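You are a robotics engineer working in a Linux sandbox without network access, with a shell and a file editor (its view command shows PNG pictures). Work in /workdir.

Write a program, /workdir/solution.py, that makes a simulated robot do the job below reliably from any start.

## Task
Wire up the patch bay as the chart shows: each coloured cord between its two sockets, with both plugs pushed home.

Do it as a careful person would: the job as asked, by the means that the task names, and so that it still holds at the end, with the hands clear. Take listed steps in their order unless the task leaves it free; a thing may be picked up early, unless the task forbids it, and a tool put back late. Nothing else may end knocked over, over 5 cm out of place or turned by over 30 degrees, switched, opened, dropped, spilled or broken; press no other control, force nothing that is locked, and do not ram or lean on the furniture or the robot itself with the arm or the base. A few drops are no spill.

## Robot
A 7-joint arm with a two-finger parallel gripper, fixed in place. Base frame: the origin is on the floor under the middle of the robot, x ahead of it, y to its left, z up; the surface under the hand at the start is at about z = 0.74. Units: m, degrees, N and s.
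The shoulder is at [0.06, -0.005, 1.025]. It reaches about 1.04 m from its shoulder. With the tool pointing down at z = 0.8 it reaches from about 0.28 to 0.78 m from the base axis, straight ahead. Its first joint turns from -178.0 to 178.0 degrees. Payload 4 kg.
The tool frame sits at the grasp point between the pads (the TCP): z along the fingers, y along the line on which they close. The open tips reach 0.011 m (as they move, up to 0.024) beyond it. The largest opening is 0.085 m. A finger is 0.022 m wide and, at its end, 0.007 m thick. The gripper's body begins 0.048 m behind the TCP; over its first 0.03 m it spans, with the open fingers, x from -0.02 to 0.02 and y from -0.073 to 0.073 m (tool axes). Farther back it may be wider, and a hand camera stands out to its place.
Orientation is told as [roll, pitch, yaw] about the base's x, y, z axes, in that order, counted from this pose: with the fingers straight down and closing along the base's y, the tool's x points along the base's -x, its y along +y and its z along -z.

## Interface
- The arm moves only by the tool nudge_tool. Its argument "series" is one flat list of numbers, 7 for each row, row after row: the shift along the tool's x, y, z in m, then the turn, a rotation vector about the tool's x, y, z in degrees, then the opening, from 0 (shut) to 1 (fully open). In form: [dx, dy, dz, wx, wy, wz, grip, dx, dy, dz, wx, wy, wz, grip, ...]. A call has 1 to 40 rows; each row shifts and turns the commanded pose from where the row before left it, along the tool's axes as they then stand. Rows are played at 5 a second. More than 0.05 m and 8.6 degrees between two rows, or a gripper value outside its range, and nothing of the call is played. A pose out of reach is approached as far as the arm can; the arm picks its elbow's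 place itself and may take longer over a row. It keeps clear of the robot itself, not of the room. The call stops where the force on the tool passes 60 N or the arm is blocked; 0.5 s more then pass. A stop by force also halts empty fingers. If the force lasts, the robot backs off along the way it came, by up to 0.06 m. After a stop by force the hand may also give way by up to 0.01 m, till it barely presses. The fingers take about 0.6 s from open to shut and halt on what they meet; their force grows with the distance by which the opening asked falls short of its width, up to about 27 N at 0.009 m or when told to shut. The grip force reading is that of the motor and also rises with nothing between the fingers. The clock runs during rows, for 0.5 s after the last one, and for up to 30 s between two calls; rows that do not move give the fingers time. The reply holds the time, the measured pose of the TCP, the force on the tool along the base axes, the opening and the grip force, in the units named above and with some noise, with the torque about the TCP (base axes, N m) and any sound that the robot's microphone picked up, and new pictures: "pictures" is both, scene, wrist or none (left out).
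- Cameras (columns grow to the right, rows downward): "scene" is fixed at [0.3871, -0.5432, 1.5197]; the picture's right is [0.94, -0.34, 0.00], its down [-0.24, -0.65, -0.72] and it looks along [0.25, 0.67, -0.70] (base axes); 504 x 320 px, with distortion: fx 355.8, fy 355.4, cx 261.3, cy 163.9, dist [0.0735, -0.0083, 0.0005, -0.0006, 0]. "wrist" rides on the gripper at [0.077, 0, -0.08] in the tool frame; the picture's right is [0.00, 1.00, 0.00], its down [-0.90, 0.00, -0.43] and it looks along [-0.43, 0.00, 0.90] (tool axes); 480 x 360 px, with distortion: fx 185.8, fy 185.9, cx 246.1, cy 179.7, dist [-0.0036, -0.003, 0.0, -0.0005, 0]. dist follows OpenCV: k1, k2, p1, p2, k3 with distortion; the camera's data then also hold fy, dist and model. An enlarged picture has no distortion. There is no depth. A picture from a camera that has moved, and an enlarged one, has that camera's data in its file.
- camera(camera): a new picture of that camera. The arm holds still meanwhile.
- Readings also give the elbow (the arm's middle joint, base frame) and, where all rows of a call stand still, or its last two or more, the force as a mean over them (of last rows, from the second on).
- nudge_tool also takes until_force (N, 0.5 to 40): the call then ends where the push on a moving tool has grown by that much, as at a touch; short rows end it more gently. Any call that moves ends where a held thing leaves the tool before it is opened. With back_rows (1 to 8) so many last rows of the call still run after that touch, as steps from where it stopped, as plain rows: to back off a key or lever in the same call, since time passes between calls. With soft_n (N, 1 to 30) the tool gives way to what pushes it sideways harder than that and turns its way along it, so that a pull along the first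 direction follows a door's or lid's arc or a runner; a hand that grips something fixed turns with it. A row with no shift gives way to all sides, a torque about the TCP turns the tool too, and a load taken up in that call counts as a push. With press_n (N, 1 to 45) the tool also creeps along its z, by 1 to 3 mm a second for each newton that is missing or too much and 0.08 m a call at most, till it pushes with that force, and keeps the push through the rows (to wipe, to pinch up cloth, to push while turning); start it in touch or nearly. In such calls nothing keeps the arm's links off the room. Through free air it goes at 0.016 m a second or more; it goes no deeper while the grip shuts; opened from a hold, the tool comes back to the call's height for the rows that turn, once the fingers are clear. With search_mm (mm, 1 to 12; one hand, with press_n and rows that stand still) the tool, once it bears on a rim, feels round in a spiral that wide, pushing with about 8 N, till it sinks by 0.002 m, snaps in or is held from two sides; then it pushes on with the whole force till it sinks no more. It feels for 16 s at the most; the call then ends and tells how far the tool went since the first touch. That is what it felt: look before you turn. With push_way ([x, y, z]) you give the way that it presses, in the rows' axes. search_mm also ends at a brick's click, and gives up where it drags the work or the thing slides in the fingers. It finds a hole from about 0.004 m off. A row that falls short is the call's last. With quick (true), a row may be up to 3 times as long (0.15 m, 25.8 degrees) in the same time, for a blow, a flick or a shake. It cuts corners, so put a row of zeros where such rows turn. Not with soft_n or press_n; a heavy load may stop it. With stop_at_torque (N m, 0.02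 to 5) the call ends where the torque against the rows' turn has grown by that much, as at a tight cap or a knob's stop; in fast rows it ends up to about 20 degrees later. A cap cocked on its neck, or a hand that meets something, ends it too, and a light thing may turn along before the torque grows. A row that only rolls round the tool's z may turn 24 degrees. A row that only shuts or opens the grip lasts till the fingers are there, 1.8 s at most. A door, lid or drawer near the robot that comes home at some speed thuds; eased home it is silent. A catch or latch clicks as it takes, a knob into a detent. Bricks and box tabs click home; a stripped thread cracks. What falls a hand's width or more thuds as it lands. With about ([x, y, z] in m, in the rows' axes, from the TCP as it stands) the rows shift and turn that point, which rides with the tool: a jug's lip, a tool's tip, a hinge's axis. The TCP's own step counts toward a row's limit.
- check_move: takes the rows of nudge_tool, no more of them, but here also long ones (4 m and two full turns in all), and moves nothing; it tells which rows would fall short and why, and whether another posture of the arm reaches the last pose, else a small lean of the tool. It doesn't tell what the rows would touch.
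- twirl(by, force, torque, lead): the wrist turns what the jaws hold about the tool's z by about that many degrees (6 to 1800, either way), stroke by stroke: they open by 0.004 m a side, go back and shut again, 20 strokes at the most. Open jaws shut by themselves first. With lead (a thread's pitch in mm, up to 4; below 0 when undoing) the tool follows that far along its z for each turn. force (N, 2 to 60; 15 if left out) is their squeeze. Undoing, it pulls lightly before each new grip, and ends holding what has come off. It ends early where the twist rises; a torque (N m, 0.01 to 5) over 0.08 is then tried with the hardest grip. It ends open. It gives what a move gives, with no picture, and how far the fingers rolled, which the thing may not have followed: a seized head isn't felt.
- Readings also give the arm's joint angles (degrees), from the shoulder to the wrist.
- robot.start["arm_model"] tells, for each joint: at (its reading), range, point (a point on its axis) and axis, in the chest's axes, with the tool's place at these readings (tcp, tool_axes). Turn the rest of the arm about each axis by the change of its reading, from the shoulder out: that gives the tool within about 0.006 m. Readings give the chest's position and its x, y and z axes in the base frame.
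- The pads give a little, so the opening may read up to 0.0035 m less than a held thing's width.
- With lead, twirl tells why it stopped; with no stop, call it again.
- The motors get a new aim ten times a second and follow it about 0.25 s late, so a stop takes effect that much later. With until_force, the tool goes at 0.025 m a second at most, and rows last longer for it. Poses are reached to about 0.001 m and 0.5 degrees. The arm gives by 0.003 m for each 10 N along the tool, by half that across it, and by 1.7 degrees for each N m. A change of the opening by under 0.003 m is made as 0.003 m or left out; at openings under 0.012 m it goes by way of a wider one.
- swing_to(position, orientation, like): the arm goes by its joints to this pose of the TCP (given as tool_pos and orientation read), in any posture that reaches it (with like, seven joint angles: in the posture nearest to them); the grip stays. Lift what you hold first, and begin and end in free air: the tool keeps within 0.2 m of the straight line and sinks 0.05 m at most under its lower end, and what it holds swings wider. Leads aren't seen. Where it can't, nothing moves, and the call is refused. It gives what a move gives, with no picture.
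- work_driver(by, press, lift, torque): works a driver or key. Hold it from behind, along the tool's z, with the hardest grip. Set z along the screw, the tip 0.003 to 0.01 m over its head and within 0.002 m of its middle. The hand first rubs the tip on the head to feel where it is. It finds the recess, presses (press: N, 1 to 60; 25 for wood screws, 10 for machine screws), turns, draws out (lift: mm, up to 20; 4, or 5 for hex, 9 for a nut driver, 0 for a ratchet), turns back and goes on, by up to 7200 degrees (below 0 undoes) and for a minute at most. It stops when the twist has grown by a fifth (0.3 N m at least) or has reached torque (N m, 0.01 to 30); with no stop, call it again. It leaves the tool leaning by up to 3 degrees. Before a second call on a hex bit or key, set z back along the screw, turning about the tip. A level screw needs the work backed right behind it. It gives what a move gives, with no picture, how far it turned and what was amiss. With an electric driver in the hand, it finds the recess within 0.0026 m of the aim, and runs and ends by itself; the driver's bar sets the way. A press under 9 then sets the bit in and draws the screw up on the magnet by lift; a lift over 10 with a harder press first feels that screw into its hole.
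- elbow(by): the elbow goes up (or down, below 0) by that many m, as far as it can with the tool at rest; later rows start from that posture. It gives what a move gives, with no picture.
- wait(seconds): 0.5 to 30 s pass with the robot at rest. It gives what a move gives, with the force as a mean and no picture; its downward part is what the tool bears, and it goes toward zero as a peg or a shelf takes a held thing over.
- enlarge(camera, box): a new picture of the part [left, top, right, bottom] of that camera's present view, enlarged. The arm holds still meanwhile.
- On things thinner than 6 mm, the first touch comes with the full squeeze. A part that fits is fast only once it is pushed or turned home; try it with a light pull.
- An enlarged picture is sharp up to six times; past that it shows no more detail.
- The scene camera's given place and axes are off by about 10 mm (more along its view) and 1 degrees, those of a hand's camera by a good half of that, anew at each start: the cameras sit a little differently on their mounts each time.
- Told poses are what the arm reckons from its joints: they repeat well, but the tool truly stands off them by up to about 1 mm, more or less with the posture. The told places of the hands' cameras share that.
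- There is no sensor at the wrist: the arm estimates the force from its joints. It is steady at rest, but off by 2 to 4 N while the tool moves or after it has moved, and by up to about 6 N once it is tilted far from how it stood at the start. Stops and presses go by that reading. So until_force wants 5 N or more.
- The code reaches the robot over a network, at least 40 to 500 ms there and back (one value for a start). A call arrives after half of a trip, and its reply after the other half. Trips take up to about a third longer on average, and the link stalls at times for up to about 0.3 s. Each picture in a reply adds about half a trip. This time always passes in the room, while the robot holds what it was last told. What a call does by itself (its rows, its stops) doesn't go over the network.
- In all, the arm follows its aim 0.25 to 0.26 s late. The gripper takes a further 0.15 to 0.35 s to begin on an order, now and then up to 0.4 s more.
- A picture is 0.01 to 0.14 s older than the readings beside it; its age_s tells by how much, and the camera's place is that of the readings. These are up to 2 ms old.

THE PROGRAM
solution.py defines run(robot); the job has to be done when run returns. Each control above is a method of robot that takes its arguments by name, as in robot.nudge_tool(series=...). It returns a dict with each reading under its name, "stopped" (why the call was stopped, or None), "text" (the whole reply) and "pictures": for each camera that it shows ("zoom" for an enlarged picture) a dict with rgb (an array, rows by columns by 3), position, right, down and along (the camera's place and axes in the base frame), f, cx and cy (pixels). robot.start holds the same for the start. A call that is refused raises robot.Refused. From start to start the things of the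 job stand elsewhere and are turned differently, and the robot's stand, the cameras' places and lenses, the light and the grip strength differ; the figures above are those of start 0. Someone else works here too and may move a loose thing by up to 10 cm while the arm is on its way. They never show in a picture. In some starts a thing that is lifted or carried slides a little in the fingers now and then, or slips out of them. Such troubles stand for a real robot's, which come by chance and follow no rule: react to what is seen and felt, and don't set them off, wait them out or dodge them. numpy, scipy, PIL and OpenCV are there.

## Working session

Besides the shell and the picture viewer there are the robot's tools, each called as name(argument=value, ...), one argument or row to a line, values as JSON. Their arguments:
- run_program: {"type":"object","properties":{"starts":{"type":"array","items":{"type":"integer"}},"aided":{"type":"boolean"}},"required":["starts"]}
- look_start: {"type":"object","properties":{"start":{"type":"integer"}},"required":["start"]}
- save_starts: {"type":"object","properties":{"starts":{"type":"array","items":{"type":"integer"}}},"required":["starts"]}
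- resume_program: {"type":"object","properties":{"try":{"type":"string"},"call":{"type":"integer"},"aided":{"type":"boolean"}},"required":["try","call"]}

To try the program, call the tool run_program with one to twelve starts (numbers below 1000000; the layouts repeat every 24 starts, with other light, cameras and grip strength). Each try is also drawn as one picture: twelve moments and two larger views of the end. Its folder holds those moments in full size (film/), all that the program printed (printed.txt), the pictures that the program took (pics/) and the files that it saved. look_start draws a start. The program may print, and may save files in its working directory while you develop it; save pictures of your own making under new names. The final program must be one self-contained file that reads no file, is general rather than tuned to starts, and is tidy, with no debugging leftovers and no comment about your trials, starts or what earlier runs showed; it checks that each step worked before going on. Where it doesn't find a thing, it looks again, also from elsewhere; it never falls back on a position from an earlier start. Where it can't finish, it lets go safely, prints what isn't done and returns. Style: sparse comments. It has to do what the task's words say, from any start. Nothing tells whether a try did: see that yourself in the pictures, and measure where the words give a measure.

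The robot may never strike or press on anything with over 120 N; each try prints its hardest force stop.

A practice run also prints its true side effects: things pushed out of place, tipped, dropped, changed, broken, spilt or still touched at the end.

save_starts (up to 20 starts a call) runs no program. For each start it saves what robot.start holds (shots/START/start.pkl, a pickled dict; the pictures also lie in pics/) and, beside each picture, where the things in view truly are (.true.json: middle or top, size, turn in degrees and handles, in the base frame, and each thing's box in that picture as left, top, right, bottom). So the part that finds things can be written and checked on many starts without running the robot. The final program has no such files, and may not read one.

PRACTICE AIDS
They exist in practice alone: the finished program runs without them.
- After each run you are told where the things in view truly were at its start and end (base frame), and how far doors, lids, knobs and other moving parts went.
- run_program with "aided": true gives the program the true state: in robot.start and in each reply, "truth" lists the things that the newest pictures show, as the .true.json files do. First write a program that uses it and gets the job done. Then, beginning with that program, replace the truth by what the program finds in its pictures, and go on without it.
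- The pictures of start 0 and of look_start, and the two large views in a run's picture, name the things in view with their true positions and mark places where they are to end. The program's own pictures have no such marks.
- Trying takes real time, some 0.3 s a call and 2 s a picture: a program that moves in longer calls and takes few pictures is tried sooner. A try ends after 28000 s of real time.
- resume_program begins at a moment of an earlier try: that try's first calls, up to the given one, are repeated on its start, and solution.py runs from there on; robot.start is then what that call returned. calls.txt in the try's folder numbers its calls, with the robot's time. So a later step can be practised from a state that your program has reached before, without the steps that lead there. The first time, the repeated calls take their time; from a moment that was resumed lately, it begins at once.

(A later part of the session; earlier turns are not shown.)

```bash
cd /workdir; cat src/e_job.py
```

```text
# ---------------------------------------------------------------- the job

STEEP = {60: 0.0, 53: 0.4, 46: 0.9}
ANY_TILT = {0: 0.0, 20: 0.2, -20: 0.2, 40: 0.4, -40: 0.4, 55: 0.6, -55: 0.6}
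SURE, ENTERED = 0.55, 0.0235


class Job:
    def __init__(self, robot):
        self.hand = Hand(robot)
        self.arm = self.hand.arm
        self.hints, self.touched, self.unsure, self.held = {}, set(), set(), None
        self.chart, self.least_width = None, 0.0
        robot.job = self  #dev

    # ---- looking

    def place_hand(self, p, R):
        """Bring the empty hand to a pose high enough to be free."""
        free = np.array([0.42, np.clip(p[1], -0.1, 0.3), HIGH + 0.06])
        ways = list(self.arm.ways_from(self.hand.q, [(p, R)])) or list(self.arm.fresh_ways([(p, R)], free))
        return bool(ways) and self.hand.go(min(ways, key=lambda way: way.cost), rest=1)

    def find_bay(self):
        hand, level = self.hand, TABLE + BAY_HEIGHT
        hand.robot.tag = 'over'  #dev
        for x, y in ((0.52, 0.13), (0.5, -0.02), (0.48, 0.28), (0.42, 0.1), (0.5, -0.2)):
            pose = np.array([x, y, level + 0.295]), from_rpy([0, 0, -20])
            if abs(hand.q[2]) > 0.7 or self.arm.room(hand.q) < 15:
                hand.swing(*pose, np.radians([0, 26, -27, 70, 11, 87, 135]))
            self.place_hand(*pose)
            for view in (hand.view(), hand.zoom(np.array([x + 0.08, y, level]), 0.2)):
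                discs = bright_discs(view, level)
                bay = match_grid(view.on_level(discs, level), 11) if len(discs) else None
                if bay and self.measure_bay(bay):
                    return
        raise Trouble('the patch bay was not found')

    def measure_bay(self, bay):
        hand, views = self.hand, []
        hand.robot.tag = 'cal'  #dev
        for rpy, distance in (([0, 0, -15], 0.21), ([0, 5, -60], 0.23), ([-15, -8, -95], 0.24), ([18, -5, -50], 0.22),
                              ([-18, -10, -15], 0.2), ([0, -25, -20], 0.19)):
            R = from_rpy(rpy)
            hand.move([self.arm.comfortable(eye_pose(bay.centre, distance, R, 10), R)], rest=1)
            views.append(hand.view())
        for yaw, distance in ((-90, 0.4), (0, 0.42), (90, 0.38), (90, 0.23)):
            R = from_rpy([0, -5, yaw])
            self.place_hand(*self.arm.comfortable(eye_pose(bay.centre, distance, R, 10), R))
            views.append(hand.zoom(bay.centre, 0.19))
        mount, bay, good, miss = calibrate(views, bay)
        dlog('CAL', mount.round(4), bay.centre.round(4), round(bay.yaw, 2), good, round(miss, 2))
        if good < 6 or miss > 0.5:
            return False
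        hand.mount, self.bay, self.planner, self.panel = mount, bay, Planner(hand, bay), Panel(views[:6], bay)
        table = np.array([bay.at(x, y, -BAY_HEIGHT) for x in np.arange(-0.2, -0.09, 0.01) for y in np.arange(-0.15, 0.15, 0.01)])
        pixels = [view.sample(view.rgb.astype(float), uv[view.shows(uv)]) for view in views[:2] for uv in [view.project(table)]]
        self.grey = np.median(np.concatenate(pixels), 0)
        return True

    def track_bay(self, slack):
        """Check in a new picture that the bay has stayed in its place; tells whether it was seen."""
        self.hand.robot.tag = 'bay'  #dev
        score, bay = self.panel.find(self.hand.view(), self.bay)
        moved = np.linalg.norm(bay.discs() - self.bay.discs(), axis=1).max()
        dlog('bay', round(score, 2), (self.bay.local(bay.centre) * 1000).round(1)[:2], round(bay.yaw - self.bay.yaw, 1))
        if score > 0.35 and moved > slack:
            dlog('BAY MOVED')
            self.bay = self.planner.bay = bay
        return score > 0.35

    def read_chart(self):
        """Read the chart until two pictures agree; they also tell where it stands."""
        hand, readings = self.hand, []
        hand.robot.tag = 'chart'  #dev
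        target = self.bay.at(0.32, 0, 0.12)
        for y, pitch in ((0.05, -58), (-0.08, -58), (0.12, -64), (-0.02, -52), (-0.15, -62), (0.18, -56), (0.0, -66)):
            R = from_rpy([0, pitch, -12])
            self.place_hand(self.bay.at(-0.02, y, 0.25), R)
            view = hand.zoom(target, 0.22)
            dots = chart_dots(view, self.grey, target)
            reading = read_dots(view, dots)
            dlog('chart', reading and reading[0])
            if reading is None or len(set(reading[0][:8])) < 8:
                continue
            names, rays = reading
            for other, origin, other_rays in readings:
                if other == names:
                    points = np.array([crossing(view.origin, u, origin, v)[0] for u, v in zip(rays, other_rays)])
                    along, up = unit(points[0] + points[8] - points[7] - points[15]), points[8:].mean(0) - points[:8].mean(0)
                    normal = unit(np.cross(up, along))
                    self.planner.chart = points.mean(0), np.column_stack([-along, np.cross(along, normal), normal])
                    dlog('chart at', self.bay.local(points.mean(0)).round(3), self.planner.chart[1].round(2).tolist())
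                    return {name: ((0, names.index(name)), (1, column)) for column, name in enumerate(names[8:])}
            readings.append((names, view.origin, rays))
        raise Trouble('the chart could not be read')

    def stand_over(self, target, facing):
        """Go to the first of two places to look from; returns the second."""
        options = [(cost + way.cost, way) for cost, poses in self.planner.stations(target, facing)[:5]
                   for way in self.planner.ways(poses)[:1]]
        if not options:
            return None
        way = min(options, key=lambda option: option[0])[1]
        self.hand.go(way._replace(poses=way.poses[:-1]), rest=1)
        return way.poses[-1]

    def plugs_in(self, views, colour, near):
        seated = [self.planner.plug_in(place).centre for place, own in self.planner.seated.items() if own == colour]
        eye = views[0].origin

        def allowed(point):
            x, y, z = self.bay.local(point)
            return -0.36 < x < 0.33 and abs(y) < 0.6 and (z < -0.01 or abs(x) < 0.18 and abs(y) < 0.28) and \
                all(norm(np.cross(other - eye, unit(point - eye))) > 0.016 for other in seated)

        return find_plugs([Sight(view, self.grey, colour, near) for view in views], self.bay, allowed)

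    def survey(self):
        self.hand.robot.tag = 'survey'  #dev
        best = {}
        for side in (-1, 1):
            target = self.bay.at(0.06, side * 0.27, -0.03)
            self.stand_over(target, 225)
            view = self.hand.zoom(target, 0.17)
            for colour in COLOURS:
                found = [plug for plug in self.plugs_in([view], colour, target) if not self.bay.covers(plug.centre)]
                score = sum(plug.score for plug in found[:2])
                if score > best.get(colour, 0):
                    best[colour], self.hints[colour] = score, np.mean([plug.centre for plug in found[:2]], 0)
        dlog('hints', {c: (self.bay.local(h).round(3).tolist(), round(best[c], 2)) for c, h in self.hints.items()})

    def examine(self, colour, target, facing, wide):
        """Loose plugs of a colour near a target, from two pictures; a wide look first finds them."""
        hand = self.hand
        second = self.stand_over(target, facing)
        if second is None:
            return []
        if wide:
            hand.robot.tag = 'wide ' + colour  #dev
            found = self.plugs_in([hand.zoom(target, 0.22)], colour, target)
            dlog('wide', show(found[:3], self.bay))
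            if not found or found[0].score < 0.35:
                return []
            if norm(flat(found[0].centre - target)) > 0.13:
                return self.examine(colour, found[0].centre, facing, False)
            target = found[0].centre
        hand.robot.tag = 'pair ' + colour  #dev
        first = hand.zoom(target, 0.085)
        hand.move([second], rest=1)
        found = self.plugs_in([first, hand.zoom(target, 0.085)], colour, target)
        dlog('pair', show(found[:3], self.bay), compare(found[:1], hand.robot, colour))
        return [plug for plug in found[:2] if plug.score > SURE]

    def locate(self, colour, facing, wide):
        spots = [self.bay.at(x, y, -0.035) for x, y in
                 ((-0.16, 0), (-0.16, -0.28), (-0.16, 0.28), (0.05, 0.28), (0.05, -0.28), (0, 0), (0.15, 0))]
        hint = self.hints.get(colour, spots[0])
        looks = [(hint, facing, wide), (hint, facing + 70, True)]
        looks += [(spot, facing, True) for spot in sorted(spots, key=lambda spot: norm(spot - hint))]
        for target, way, wide in looks:
            found = self.examine(colour, target, way, wide)
            if found:
                self.hints[colour] = found[0].centre
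                return found
        raise Trouble('no loose %s plug was found' % colour)

    def inspect(self, places, half, yaws):
        """Look at wired sockets from several sides: how well each plug shows, and how proud it stands."""
        planner, views = self.planner, []
        for yaw in yaws:
            target = np.mean([planner.plug_in(place).centre for place in places], 0)
            R = from_rpy([0, -18, self.bay.yaw + yaw])
            self.place_hand(*self.arm.comfortable(eye_pose(target, 0.38, R, 14), R))
            self.track_bay(0.004)
            self.hand.robot.tag = 'final'  #dev
            views.append(self.hand.zoom(target, half))
        sights = {colour: [Sight(view, self.grey, colour, target) for view in views]
                  for colour in {planner.seated[place] for place in places}}
        seen = {place: standing(sights[planner.seated[place]], planner.plug_in(place)) for place in places}
        dlog('FINAL', {place: (round(a, 2), round(b * 1000, 1)) for place, (a, b) in seen.items()})
        return seen

    def measure(self):
        """See how the plug sits between the pads; an unclear picture changes nothing."""
        hand = self.hand
        guess = self.held.in_room(hand.p, hand.R)
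        seen = fit_held(hand.zoom(guess.at(0.012), 0.045), guess, hand.R[:, 1]).in_tool(hand.p, hand.R)
        dlog('measured %.2f' % seen.score, (seen.centre * 1000).round(1), round(np.degrees(np.arctan2(seen.axis[2], seen.axis[0])), 1))
        if seen.score > 0.37:
            self.held = Plug(seen.centre * [1, 0, 1], seen.axis * [1, 0, 1])
        note(hand, self.held, hand.robot.tag.split()[1])  #dev

    # ---- handling

    def withdraw(self):
        """Lift the empty hand clear; a cord that has caught on it is shed sideways."""
        hand, caught = self.hand, None
        for attempt in range(7):
            p, R = hand.aim
            path = [(p + 0.06 * UP, R)] * int(p[2] < CLEAR - 0.08) + [self.arm.comfortable(np.array([*p[:2], CLEAR]), R)]
            if p[2] > CLEAR - 0.005 or hand.feel(path):
                return hand.sync()
            dlog('HOOKED', attempt)
            snap(hand, self.bay, 'scene hooked')  #dev
            p, R = caught = caught or (hand.p - 0.015 * UP, hand.R)
            across = unit(flat(R[:, 1])) * -np.sign(R[0, 1])
            way = (across, -across, -unit(flat(R[:, 0])))[attempt % 3]
            hand.feel([caught, self.planner.sideways(p, R, turn(UP, 35 * (attempt // 3)) @ way)], 7 + attempt // 3 * 3)
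        raise Trouble('a cord is caught on the hand')

    def take(self, colour, plan):
        """Close the fingers on a plug."""
        hand, (_, p, R, opening, part, held) = self.hand, plan.grasp
        plug = held.in_room(p, R)
        self.planner.failed.append(plan.grasp)
        hand.opening = opening
        if self.planner.seated and norm(flat(p - self.bay.centre)) < 0.25 and self.bay.local(p)[0] > -0.09:
            there = hand.go(plan.way._replace(poses=plan.way.poses[:-2])) and hand.feel(plan.way.poses[-2:], 10)
        else:
            there = hand.go(plan.way, rest=1)
        if not there:
            raise Trouble('the way to the plug was blocked')
        hand.sync()
        hand.robot.tag = 'above ' + colour  #dev
        seen = Plug(plug.centre, plug.axis)
        if not self.planner.hidden(plug, hand.blind_view().origin):
            seen = fit_plug([Sight(hand.zoom(plug.centre, 0.045), self.grey, colour, plug.centre)], plug, self.bay, False)
        dlog('above', show([seen], self.bay), ((seen.centre - plug.centre) * 1000).round(1), compare([seen], hand.robot, colour))
        if seen.score < 0.3:
            raise Trouble('the plug has moved')
        p = p + seen.centre - plug.centre
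        if not hand.feel([(p + 0.022 * UP, R), (p, R)], 8, 0.025) and hand.p[2] - p[2] > 0.004:
            if plug.centre[2] > self.bay.table + MAT_HEIGHT or hand.p[2] - p[2] > 0.015 or colour in self.touched:
                raise Trouble('the fingers met something beside the plug')
            seen.centre += MAT_HEIGHT * UP
            hand.move([(p + MAT_HEIGHT * UP, R)])
        self.touched.add(colour)
        hand.grip(0)
        if not -0.0027 < hand.width - 2 * part.radius < 0.002:
            raise Trouble('the fingers closed to %.4f m' % hand.width)
        held = Plug(seen.centre, plug.axis).in_tool(hand.p, hand.R)
        self.held = Plug(held.centre * [1, 0, 1], held.axis * [1, 0, 1])
        self.least_width = 1.5 * part.radius - 0.001

    def carry(self, colour, path, careful):
        hand = self.hand
        done = hand.feel(path, 10) if careful else hand.move(path, speed=0.17)
        self.hints[colour] = np.array([*self.held.in_room(hand.p, hand.R).centre[:2], self.bay.table + BARREL])
        if hand.width < self.least_width:
            self.held = None
            raise Trouble('the plug slipped out of the fingers')
        if not done:
            raise Trouble('the way was blocked')

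    def route(self, sequels):
        path = self.planner.onward(self.hand.q, sequels(self.held, *self.hand.aim))[1]
        if path is None:
            raise Trouble('the arm cannot go on from this grasp')
        return path

    def let_go(self, opening):
        self.hand.grip(opening)
        self.held = None

    def lay(self, colour, sequels, careful):
        path = self.route(sequels)
        self.carry(colour, path[:-5], careful)
        self.carry(colour, path[-5:-1], False)
        self.hand.move(path[-1:], speed=0.025, until_force=7)
        self.let_go(0.028)
        self.withdraw()

    def aim_at(self, place, closing):
        """The hand's pose that has the plug home in a socket, as it now sits in the fingers."""
        self.measure()
        self.hand.sync()
        home, R = holding(self.held, self.planner.plug_in(place).centre, upright(self.held, closing))
        if self.planner.room_over(home, R, self.planner.obstacles(without=place)) < -0.002:
            raise Trouble('the plug sits badly in the fingers')
        return home, R

    def insert(self, colour, place, sequels, careful):
        hand = self.hand
        hand.robot.tag = 'held ' + colour  #dev
        self.measure()
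        path = self.route(sequels)
        top, closing = path[-3][0][2], bearing(path[-1][1][:, 1])
        self.carry(colour, path[:-2], careful)
        for _ in range(3):
            self.track_bay(0.003)
            hand.robot.tag = 'high ' + colour  #dev
            home, R = self.aim_at(place, closing)
            dlog('lean', round(bearing(-R[:, 2])), round(angle(R[:, 2], -UP)))
            self.carry(colour, [(np.array([*home[:2], top]), R), (home + HOVER * UP, R)], True)
            hand.robot.tag = 'hover ' + colour  #dev
            home, R = self.aim_at(place, closing)
            snap(hand, self.bay, 'scene hover')  #dev
            hand.robot.tag = 'pushed ' + colour  #dev
            if self.enter(home, R) and self.seat(colour, place, closing):
                return
            dlog('MISSED')
            self.carry(colour, [(np.array([*hand.p[:2], top]), R)], True)
        raise Trouble('the plug did not enter its socket')

    def enter(self, home, R):
        """Bring the plug's tip into the socket, feeling round for it if it lands on the rim."""
        hand = self.hand
        hand.heard = ''
        hand.move([(home + HOVER * UP, R)])
        for force in (7, 12):
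            if hand.p[2] - home[2] > 0.034:
                hand.move([(home + 0.014 * UP, R)], speed=0.02, until_force=force)
        dlog('touch', ((hand.p - home) * 1000).round(1))
        if hand.p[2] - home[2] < ENTERED:
            return True
        touch = hand.p
        hand.press_down(20, 20, search_mm=5)
        dlog('searched', ((hand.p - home) * 1000).round(1), hand.stopped, hand.heard)
        if 'snap' in hand.heard or hand.p[2] - home[2] < ENTERED and norm(flat(hand.p - touch)) < 0.006:
            return True
        hand.press_down(3, 5)
        return False

    def push(self):
        """Press down ever harder till the plug snaps in, then ease off."""
        hand = self.hand
        for force in (25, 35, 45):
            if 'snap' not in hand.heard:
                hand.press_down(force, 9)
        hand.press_down(5, 6)
        return 'snap' in hand.heard

    def seat(self, colour, place, closing):
        """Push the held plug home and leave it; False if it turns out to be outside the socket."""
        hand, planner = self.hand, self.planner
        snapped = self.push()
        dlog('pushed', ((self.held.in_room(hand.p, hand.R).centre - planner.plug_in(place).centre) * 1000).round(1), hand.heard)
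        if not snapped:
            self.measure()
            if self.held.in_room(hand.p, hand.R).centre[2] - planner.plug_in(place).centre[2] > ENTERED:
                return False
        self.let_go(RELEASE)
        planner.seated[place] = colour
        if not snapped:
            self.unsure.add(place)
            for p, R in planner.shoulders(place, [closing]):
                if self.arm.follow(hand.q, [(p + 0.026 * UP, R), (p, R)])[1] > 2:
                    self.press_shoulder(place, p, R)
                    break
        self.back_off()
        return True

    def press_shoulder(self, place, p, R):
        """Push a plug that stands in its socket home, the fingertips closed behind its barrel."""
        hand = self.hand
        hand.heard = ''
        if not hand.feel([(p + 0.026 * UP, R)], 10):
            return
        hand.grip(0.009)
        hand.move([(p - 0.004 * UP, R)], speed=0.02, until_force=7)
        dlog('SHOULDER touch', ((hand.p - p) * 1000).round(1), hand.width, hand.stopped)
        snap(hand, self.bay, 'scene shoulder')  #dev
        if hand.stopped and (self.push() or abs(hand.p[2] - p[2]) < 0.003 and hand.width < 0.012):
            self.unsure.discard(place)
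        dlog('SHOULDER pushed', ((hand.p - p) * 1000).round(1), hand.width, hand.heard)
        hand.grip(RELEASE)

    def back_off(self):
        hand = self.hand
        hand.feel([(hand.p - 0.045 * hand.R[:, 2], hand.R)])
        self.withdraw()

    def press_again(self, place):
        """Come down on a plug that stands proud, the fingers on either side of its cord."""
        hand, planner = self.hand, self.planner
        twins = [other for other, colour in planner.seated.items() if colour == planner.seated[place] and other != place]
        cord = bearing(self.bay.socket(twins[0]) - self.bay.socket(place)) if twins else 180
        for p, R in planner.shoulders(place, [cord + way for way in (90, -90, 65, -65, 115, -115)]):
            for way in planner.ways([self.arm.comfortable(np.array([*p[:2], HIGH]), R), (p, R)])[:1]:
                hand.opening = RELEASE
                if hand.go(way._replace(poses=way.poses[:-1])):
                    self.press_shoulder(place, p, R)
                return self.back_off()

    def recover(self, colour, put_down):
        """After trouble: lay down what is held, and get the hand clear."""
        hand = self.hand
        if self.held and hand.width > self.least_width:
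            try:
                hand.feel([(hand.p + 0.02 * UP, hand.R)])
                return self.lay(colour, put_down, True)
            except Trouble:
                hand.feel([(np.array([*hand.p[:2], self.bay.table + 0.02]), hand.R)])
        self.let_go(0.028)
        self.withdraw()

    # ---- the cords

    def plan(self, plugs, tilts, sequels, parts=(BY_BARREL,)):
        grasps = [grasp for plug, part in product(plugs, parts)
                  for grasp in self.planner.grasps(plug, [other for other in plugs if other is not plug], tilts, part)]
        plan = self.planner.choose(grasps, sequels)
        dlog('plan', len(grasps), plan and (round(float(plan.cost), 2), round(float(plan.grasp.cost), 2), plan.grasp.held.centre.round(4).tolist(), plan.grasp.held.axis.round(2).tolist(), plan.way.swing is not None))
        return plan

    def pick(self, colour, plan):
        self.take(colour, plan)
        p, R = self.hand.aim
        self.carry(colour, [(p + 0.04 * UP, R)], True)
        self.planner.failed.pop()

    def wire(self, colour, places):
        """Lay a cord out in front of the bay, then plug in one end after the other."""
        planner, laid, troubles = self.planner, False, 0
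        side = 1 if places[1][1] < places[0][1] else -1
        for _ in range(16):
            todo = [place for place in places if place not in planner.seated]
            if not todo or troubles > 5:
                return
            place, twin = todo[0], next((other for other in places if other not in todo), None)
            column = self.bay.local(self.bay.socket(place))[1]
            to_socket = partial(planner.to_socket, place, twin, side)
            put_down = partial(planner.beside, twin, side) if twin else partial(planner.to_lane, place, side)
            dlog('==', colour, place, 'twin', twin, 'laid', laid)
            state(self)  #dev
            try:
                fresh = colour not in self.touched
                plugs = self.locate(colour, 90 * side if twin else -90 * side, not (fresh or laid))
                if not fresh:
                    self.track_bay(0.006)
                plan = self.plan(plugs[:1], STEEP, to_socket) if twin or laid else None
                if plan and (laid or plan.cost < 5):
                    laid = False
                    self.pick(colour, plan)
                    self.insert(colour, place, to_socket, bool(twin))
                    self.hints[colour] = planner.lane(column + side * SECOND_END, BARREL)
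                    snap(self.hand, self.bay, 'scene in')  #dev
                    continue
                laid = False
                plugs = plugs[:1] if twin else plugs
                plan = self.plan(plugs, ANY_TILT, put_down)
                if plan is None or troubles > 1:
                    plan = self.plan(plugs, ANY_TILT, put_down, (BY_BARREL, *IN_A_CORNER))
                if plan is None:
                    raise Trouble('there is no clear grasp')
                self.pick(colour, plan)
                self.lay(colour, put_down, not fresh)
                laid = True
                if not twin:
                    self.hints[colour] = planner.lane(column - side * FIRST_END, BARREL)
                snap(self.hand, self.bay, 'scene laid')  #dev
            except Trouble as trouble:
                dlog('TROUBLE', trouble)
                print(colour, trouble)  #dev
                snap(self.hand, self.bay, 'scene trouble')  #dev
                troubles += 1
                self.recover(colour, put_down)

    def is_loose(self, colour):
        try:
            return bool(self.locate(colour, 90, True))
        except Trouble:
            return False

    def review(self):
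        """Check the wired plugs; those that have come out are forgotten, proud ones pushed again."""
        seated = self.planner.seated
        for place, (score, proud) in self.inspect(list(seated), 0.125, (-40, 0, 35)).items() if seated else []:
            if score < 0.3 or proud > 0.005:
                score, proud = self.inspect([place], 0.05, (15, -20, -55, -85))[place]
            if score < 0.3 and self.is_loose(seated[place]):
                dlog('GONE', place)
                del seated[place]
                self.unsure.discard(place)
            elif score > 0.45 and proud > 0.005 or place in self.unsure:
                dlog('PROUD', place)
                self.unsure.add(place)
                self.press_again(place)

    def undone(self):
        return [colour for colour, places in list(self.chart.items())[:NCORDS]
                if any(place not in self.planner.seated or place in self.unsure for place in places)]

    def run(self):
        self.find_bay()
        self.chart = self.read_chart()
        self.survey()
        for _ in range(3):
            for colour in self.undone():
                self.wire(colour, self.chart[colour])
            self.review()
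            if not self.undone():
                break
        snap(self.hand, self.bay, 'scene end')  #dev


def run(robot):
    robot = Spy(robot)  #dev
    job = Job(robot)
    try:
        job.run()
    except Trouble as trouble:
        print('Stopped:', trouble)
    undone = job.undone() if job.chart else ['all cords']
    print('Not done: ' + ', '.join(undone) if undone else 'All cords are wired.')
```

```bash
cd /workdir; cat src/d_plan.py
```

```text
# ---------------------------------------------------------------- grasps and paths

RELEASE, HOVER = 0.021, 0.042
FIRST_END, SECOND_END = 0.195, 0.13
Part = namedtuple('Part', 'along radius opening price')
BY_BARREL = Part(0, BARREL, 0.027, 0)
IN_A_CORNER = Part(0, BARREL, 0.02, 0.5), Part(0.033, SHAFT, 0.015, 0.5), Part(-0.04, 0.003, 0.018, 1)
Grasp = namedtuple('Grasp', 'cost p R opening part held')
Plan = namedtuple('Plan', 'cost grasp way path')


def hand_boxes(opening):
    """The hand's half at positive y, as boxes (low corner, high corner) in the tool frame."""
    g = opening / 2
    return np.array([[(-PAD_HALF, g, PAD_START), (PAD_HALF, g + 0.007, PAD_END)],
                     [(-PAD_HALF, g, PAD_START), (PAD_HALF, g + 0.014, 0.010)],
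                     [(-0.0135, g, -0.024), (0.0135, g + 0.024, -0.011)],
                     [(-0.0195, g - 0.002, -0.048), (0.0195, g + 0.033, -0.022)],
                     [(-0.0195, -0.066, -0.078), (0.0195, 0.066, -0.046)],
                     [(-0.037, -0.038, -0.15), (0.037, 0.038, -0.068)],
                     [(-0.058, -0.015, -0.12), (-0.037, 0.015, -0.08)],
                     [(0.04, -0.017, -0.12), (0.088, 0.017, -0.082)],
                     [(0.088, -0.017, -0.12), (0.102, 0.017, -0.098)],
                     [(0.0, -0.048, -0.17), (0.075, 0.048, -0.138)],
                     [(-0.045, -0.045, -0.36), (0.045, 0.045, -0.15)]])


def box_distance(points, low, high):
    out = np.maximum(low - points, points - high)
    return np.linalg.norm(np.maximum(out, 0), axis=-1) + np.minimum(out.max(-1), 0)


def box_corners(boxes):
    picks = np.array(list(np.ndindex(2, 2, 2)))
    corners = boxes[:, picks, [0, 1, 2]].reshape(-1, 3)
    return np.concatenate([corners, corners * [1, -1, 1]])


def ball_gaps(p, R, opening, balls):
    boxes = hand_boxes(opening)
    points = (balls[:, :3] - p) @ R
    points[:, 1] = np.abs(points[:, 1])
    return box_distance(points[:, None], boxes[:, 0], boxes[:, 1]).min(1) - balls[:, 3]


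def upright(held, closing):
    """The tool's axes that point a held plug straight down, the fingers closing along a bearing."""
    t, y = unit(held.axis * [1, 0, 1]), heading(closing)
    return np.column_stack([-UP, y, np.cross(-UP, y)]) @ np.array([t, EY, np.cross(t, EY)])


def holding(held, centre, R):
    return centre - R @ held.centre, R


def pad_offset(tilt, depth):
    """Where the TCP stands, along and above a plug's axis, for pads that reach `depth` past it."""
    s, c = np.sin(np.radians(tilt)), np.cos(np.radians(tilt))
    above = PAD_END * c + PAD_HALF * abs(s) - depth
    along = np.linspace(-0.05, 0.05, 201)
    x, z = along * c - above * s, along * s + above * c
    covered = along[(np.abs(x) <= PAD_HALF) & (z >= PAD_START) & (z <= PAD_END)]
    return -covered.mean() - 0.0015, above


class Planner:
    """Knows what stands around the bay, and finds grasps and paths that keep clear of it."""

    def __init__(self, hand, bay):
        self.hand, self.arm, self.bay = hand, hand.arm, bay
        self.seated = {}
        self.chart = None
        self.failed = []

    def lane(self, y, z, back=0.0):
        """A point in front of the bay; z is measured from the table."""
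        return self.bay.at(-0.165 - back, y, z - BAY_HEIGHT)

    def plug_in(self, place):
        return Plug(self.bay.socket(place) + TO_COLLAR * UP, -UP)

    def obstacles(self, others=(), without=None):
        x, y = BAY_HALF
        rim = [(side * x, v) for side in (1, -1) for v in np.linspace(-y, y, 33)]
        rim += [(u, side * y) for side in (1, -1) for u in np.linspace(-x, x, 13)]
        plugs = [self.plug_in(place) for place in self.seated if place != without] + list(others)
        return np.concatenate([[[*self.bay.at(u, v), 0.0] for u, v in rim]] + [plug.balls() for plug in plugs])

    def arches(self):
        """Rough places of the cords that rise from seated plugs."""
        tops = [(colour, self.bay.socket(place)) for place, colour in self.seated.items()]
        balls = [[*(top + 0.08 * UP), 0.025] for _, top in tops]
        balls += [[*((a + b) / 2 + 0.11 * UP), 0.05] for k, (one, a) in enumerate(tops) for other, b in tops[:k]
                  if one == other]
        return np.array(balls).reshape(-1, 4)

    def clearance(self, p, R, opening, balls, floor):
        corners = p + box_corners(hand_boxes(opening)) @ R.T
        gaps = [corners[:, 2].min() - floor + 0.003, ball_gaps(p, R, opening, balls).min(),
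                box_distance(self.bay.local(corners), np.r_[-BAY_HALF, -0.1], np.r_[BAY_HALF, 0.0]).min()]
        if self.chart:
            middle, axes = self.chart
            gaps.append(box_distance((corners - middle) @ axes, [-0.2, -0.22, -0.1], [0.2, 0.12, 0.003]).min())
        return min(gaps)

    def free_air(self, p):
        return self.lane(np.clip(self.bay.local(p)[1], -0.2, 0.1), 0.33)

    def ways(self, path, enough=1.2):
        found = list(self.arm.ways_from(self.hand.q, path))
        if not any(way.cost < enough for way in found):
            found += self.arm.fresh_ways(path, self.free_air(path[0][0]))
        return sorted(found, key=lambda way: way.cost)

    def reachable(self, path):
        return self.arm.postures([p for p, _ in path], [R for _, R in path])[1].max(1).min() > 3

    def floor_under(self, plug):
        floors = self.bay.floors(plug.centre)
        return floors[1] if underside(plug.centre, plug.axis) > floors[1] - 0.0045 else floors[0]

    def grasps(self, plug, others, tilts, part=BY_BARREL):
        """Clear grasps of a loose plug; a tilt leans the hand back over the plug's cord."""
        floor, balls = self.floor_under(plug), self.obstacles(others)
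        gap = 0.0006 if floor == self.bay.table else 0.0013
        centre, slope = plug.at(part.along), abs(plug.axis[2])
        rolls = (0, 20, -20, 40, -40) if slope > 0.25 or part != BY_BARREL else (0, 12, -12)
        rolls = rolls if slope < 0.75 else range(-150, 181, 30)
        for skew, roll, (tilt, price) in product((0, 10, -10, 20, -20, 30, -30), rolls, tilts.items()):
            axis = turn(UP, skew) @ plug.axis
            above = np.cross(turn(axis, roll) @ unit(np.cross(axis, UP) + 1e-6 * EX), axis)
            s, c = np.sin(np.radians(tilt)), np.cos(np.radians(tilt))
            x, z = axis * c + above * s, axis * s - above * c
            opening = part.opening + 0.0002 * abs(skew)
            R = np.column_stack([x, np.cross(z, x), z])
            pads = box_corners(hand_boxes(opening)[:1]) @ R[2]
            for depth in np.arange(0.011, 0.55 * part.radius, -0.0005):
                p = centre + np.array(pad_offset(tilt, depth)) @ [axis, above]
                if p[2] + pads.min() >= floor + gap:
                    break
            else:
                continue
            cost = part.price + price + 0.025 * (abs(skew) + abs(roll) * (1 - slope)) + 300 * max(0, 0.0065 - depth)
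            for flip in (R, R * [-1, -1, 1]):
                room = min(self.clearance(p + rise * UP, flip, width, balls, floor)
                           for rise, width in ((0, 2 * part.radius), (0, opening), (0.02, opening), (0.04, opening)))
                if room > 0.001 and self.reachable([(p, flip)]):
                    again = sum(norm(p - old.p) < 0.02 and norm(log_rot(old.R.T @ flip)) < 0.25 for old in self.failed)
                    blind = self.hidden(plug, p + 0.035 * UP + flip @ CAMERA_AT)
                    yield Grasp(cost + 0.6 * ramp(room, 0.003, 0.001) + again + 0.5 * blind, p, flip, opening, part,
                                Plug(centre - part.along * axis, axis).in_tool(p, flip))

    def hidden(self, plug, eye):
        return any(self.bay.hides(plug.at(along) - BARREL * UP, eye) for along in (-BARREL_END, BARREL_END))

    def approach(self, grasp):
        p, R = grasp.p, grasp.R
        return [self.arm.comfortable(np.array([*p[:2], HIGH]), R), (p + 0.07 * UP, R), (p + 0.035 * UP, R)]

    def choose(self, grasps, sequels):
        """The cheapest grasp after which the arm can also follow one of its sequels."""
        best, tried = None, 0
        for grasp in sorted(grasps, key=lambda grasp: grasp.cost):
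            if tried > 40 or best and (grasp.cost > best.cost - 0.3 or tried > 10):
                break
            lifted = grasp.p + 0.04 * UP, grasp.R
            paths = sequels(grasp.held, *lifted)
            tried += bool(paths)
            for way in self.ways(self.approach(grasp), -1) if paths else []:
                q, room = self.arm.follow(way.end, [(grasp.p, grasp.R), lifted])
                spent = grasp.cost + way.cost + strain(room)
                cost, path = self.onward(q, paths, best.cost - spent if best else 20) if room > 3 else (0, None)
                if path:
                    best = Plan(spent + cost, grasp, way, path)
        return best

    def onward(self, q, paths, limit=20):
        best = None
        for cost, path in paths:
            if cost >= limit:
                break
            room = self.arm.follow(q, path)[1]
            if room > 2 and cost + strain(room) < limit:
                limit, best = cost + strain(room), path
        return limit, best

    def shortlist(self, paths):
        return list(islice((item for item in sorted(paths, key=lambda item: item[0]) if self.reachable(item[1])), 10))

    def to_socket(self, place, twin, side, held, p, R):
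        """Paths that turn a held plug upright and end with it home in a socket."""
        if held.axis[0] < 0:
            return []
        home, now = self.plug_in(place).centre, held.in_room(p, R)
        balls, arches = self.obstacles(without=place), self.arches()
        pitched = turn(np.cross(now.axis, -UP), angle(now.axis, -UP)) @ R
        start, column = self.bay.local(now.centre), self.bay.local(home)[1]
        in_front = place[0] == 0 and start[0] <= -0.07
        over = home + (0.08 if in_front else 0.17 if len(self.seated) > 1 else 0.11) * UP
        gate = self.bay.at(min(start[0], -0.1), (start[1] + 2 * column) / 3, over[2] - self.bay.centre[2])
        if start[0] > -0.07:
            gate = np.array([*now.centre[:2], over[2]])
        points = [now.centre + (gate - now.centre) * [share, share, np.sqrt(share)] for share in np.arange(1, 7) / 6]
        points = [self.tethered(point, twin) for point in points + [over]]
        anchor = self.bay.socket(twin) if twin else self.lane(column + side * SECOND_END, 0)
        paths = []
        for closing in range(0, 360, 15):
            end = upright(held, closing + self.bay.yaw)
            room = self.room_over(*holding(held, home, end), balls)
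            if room < 0.001:
                continue
            # The cord leaves the hand opposite its lean: best towards its other end, and away from the lane.
            out = unit(flat(end[:, 2]))
            cost = 2 * ramp(angle(out, flat(anchor - home)), 60, 140) + 0.3 * (1 - out @ self.bay.axes[:, 0])
            cost += 4 * np.maximum(-ball_gaps(*holding(held, home, end), RELEASE, arches), 0).sum()
            cost += ramp(room, 0.005, 0.001)
            short = wrap(bearing(end[:, 1]) - bearing(pitched[:, 1]))
            for yaw in (short, short - np.copysign(360, short)):
                if abs(yaw) < 230:
                    path = [holding(held, point, blend(R, end, yaw, min(1, (k + 1) / 6))) for k, point in enumerate(points)]
                    paths.append((cost + abs(yaw) / 200, path + [holding(held, home + rise * UP, end) for rise in (HOVER, 0)]))
        return self.shortlist(paths)

    def room_over(self, p, R, balls):
        return min(self.clearance(p + rise * UP, R, RELEASE, balls, self.bay.table) for rise in (0, 0.015, 0.03))

    def shoulders(self, place, closings):
        """Clear poses whose fingertips rest on the shoulder of a plug that is home, the most upright first."""
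        balls = self.obstacles(without=place)
        for tilt, closing in product(np.radians([90, 80, 70, 60]), closings):
            axis = np.array([np.cos(tilt), 0, np.sin(tilt)])
            held = Plug(PAD_END * UP + (BARREL_END + 0.005 / np.tan(tilt)) * axis, axis)
            pose = holding(held, self.plug_in(place).centre, upright(held, closing))
            if self.room_over(*pose, balls) > 0 and self.reachable([pose]):
                yield pose

    def tethered(self, point, twin):
        """The point, lowered as far as a cord from a seated twin asks for."""
        if twin is None:
            return point
        top = self.plug_in(twin).centre
        return np.array([*point[:2], min(point[2], top[2] + np.sqrt(max(0.245 ** 2 - norm(flat(point - top)) ** 2, 0.06 ** 2)))])

    def laid(self, held, p, R, way):
        """The tool's axes that lay a held plug level along a bearing, the two ways round, and its height."""
        t, y = held.in_room(p, R).axis, R[:, 1]
        side = unit(flat(y))
        level = np.cross(side, UP) * np.sign(np.cross(side, UP) @ t)
        t_held = unit(held.axis * [1, 0, 1])
        flat_R = np.column_stack([level, side, np.cross(level, side)]) @ np.array([t_held, EY, np.cross(t_held, EY)])
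        short = wrap(way - bearing(level))
        lowest = (box_corners(hand_boxes(2 * BARREL)) - held.centre) @ flat_R[2]
        return turn(UP, short) @ flat_R, (short, short - np.copysign(360, short)), max(BARREL, -lowest.min()) + 0.002

    def to_lane(self, place, side, held, p, R):
        """Paths that lift a whole cord and lay it out in front of a socket, its second end to one side."""
        column, now = self.bay.local(self.bay.socket(place))[1], held.in_room(p, R)
        start = self.bay.local(now.centre)
        edge = self.bay.at(min(start[0], -0.15), start[1], 0.29)
        paths = []
        for trail, out, backs, price in ((side, FIRST_END, (0.035, 0), 0), (-side, SECOND_END, (0.01, 0.02), 0.3)):
            y = column - trail * out
            end, yaws, height = self.laid(held, p, R, self.bay.yaw - 90 * trail)
            top = self.lane(y + trail * 0.33, 0.42, backs[0])
            for yaw in filter(lambda yaw: abs(yaw) < 275, yaws):
                path = [holding(held, now.centre + 0.17 * UP + 0.2 * flat(edge - now.centre), R)]
                path += [holding(held, edge + (top - edge) * k / 5, blend(R, end, yaw, k / 5)) for k in range(6)]
                path = [holding(held, now.centre + 0.05 * UP, R)] + [self.arm.comfortable(*pose) for pose in path]
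                path += [holding(held, self.lane(y + trail * rest, z, np.interp(z, (0.05, 0.25), backs[::-1])), end) for rest, z in
                         ((0.27, 0.35), (0.16, 0.25), (0.07, 0.13), (0.02, 0.05), (0, height + 0.01), (0, height))]
                paths.append((price + abs(yaw) / 250, path))
        return self.shortlist(paths)

    def beside(self, twin, wanted, held, p, R):
        """Paths that lay the free plug of a half-wired cord where it is easy to take."""
        y, now = self.bay.local(self.bay.socket(twin))[1], held.in_room(p, R)
        start = self.bay.local(now.centre)
        balls, paths = self.obstacles(), []
        for side, way in ((-1, -90), (-1, -75), (1, 90), (1, 75)):
            end, yaws, height = self.laid(held, p, R, way + self.bay.yaw)
            goal = self.lane(y + side * (0.15 - 0.05 * twin[0]), height, 0.01)
            rise = 0.05 if start[0] < -0.09 else 0.17
            first = self.tethered(np.array([*now.centre[:2], max(now.centre[2], self.bay.table + rise)]), twin)
            last = goal - 0.02 * heading(way) + 0.04 * UP
            for yaw in yaws:
                path = [holding(held, first + (last - first) * [k / 5, k / 5, (k / 5) ** 3], blend(R, end, yaw, k / 5))
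                        for k in range(6)] + [holding(held, goal + 0.01 * UP, end), holding(held, goal, end)]
                if abs(yaw) < 230 and all(self.clearance(*pose, 0.015, balls, self.bay.table) > 0 for pose in path[1:]):
                    paths.append((abs(yaw) / 200 + 2 * norm(goal - first) + (90 - abs(way)) / 40 + (side != wanted), path))
        return self.shortlist(paths)

    def sideways(self, p, R, way):
        """A pose to one side, fingers first, that draws the hand out of a loop of cord."""
        balls = self.obstacles()
        for reach, tilt in product((0.16, 0.12, 0.08), (30, 15, 0)):
            goal = p + reach * way, turn(np.cross(way, UP), tilt) @ R
            if self.clearance(*goal, RELEASE, balls, self.bay.table) > 0 and self.arm.follow(self.hand.q, [(p, R), goal])[1] > 0:
                return goal
        return p + 0.04 * way, R

    def stations(self, target, facing):
        """Pairs of poses from which the hand camera sees a target, the plainest first."""
        outward = unit(flat(target - self.arm.shoulder))
        options = []
        for lean, swerve, back in product((0, 18, 34), range(-135, 181, 45), (0.03, 0.09)):
            R = turn(np.cross(outward, UP), lean) @ turn(UP, facing + swerve - 180) @ DOWN
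            p = eye_pose(target, 0.36, R, 16)
            p = p + R[:, 2] * min(0, (HIGH - p[2]) / R[2, 2])
            base = unit(flat(R[:, 1]))
            p = p - back * base * (base @ outward)
            poses = sorted([(p + side * 0.1 * base, R) for side in (1, -1)], key=lambda pose: norm(pose[0] - self.hand.p))
            options.append((lean / 25 + abs(swerve) / 150 + 4 * back, poses))
        return self.shortlist(options)
```

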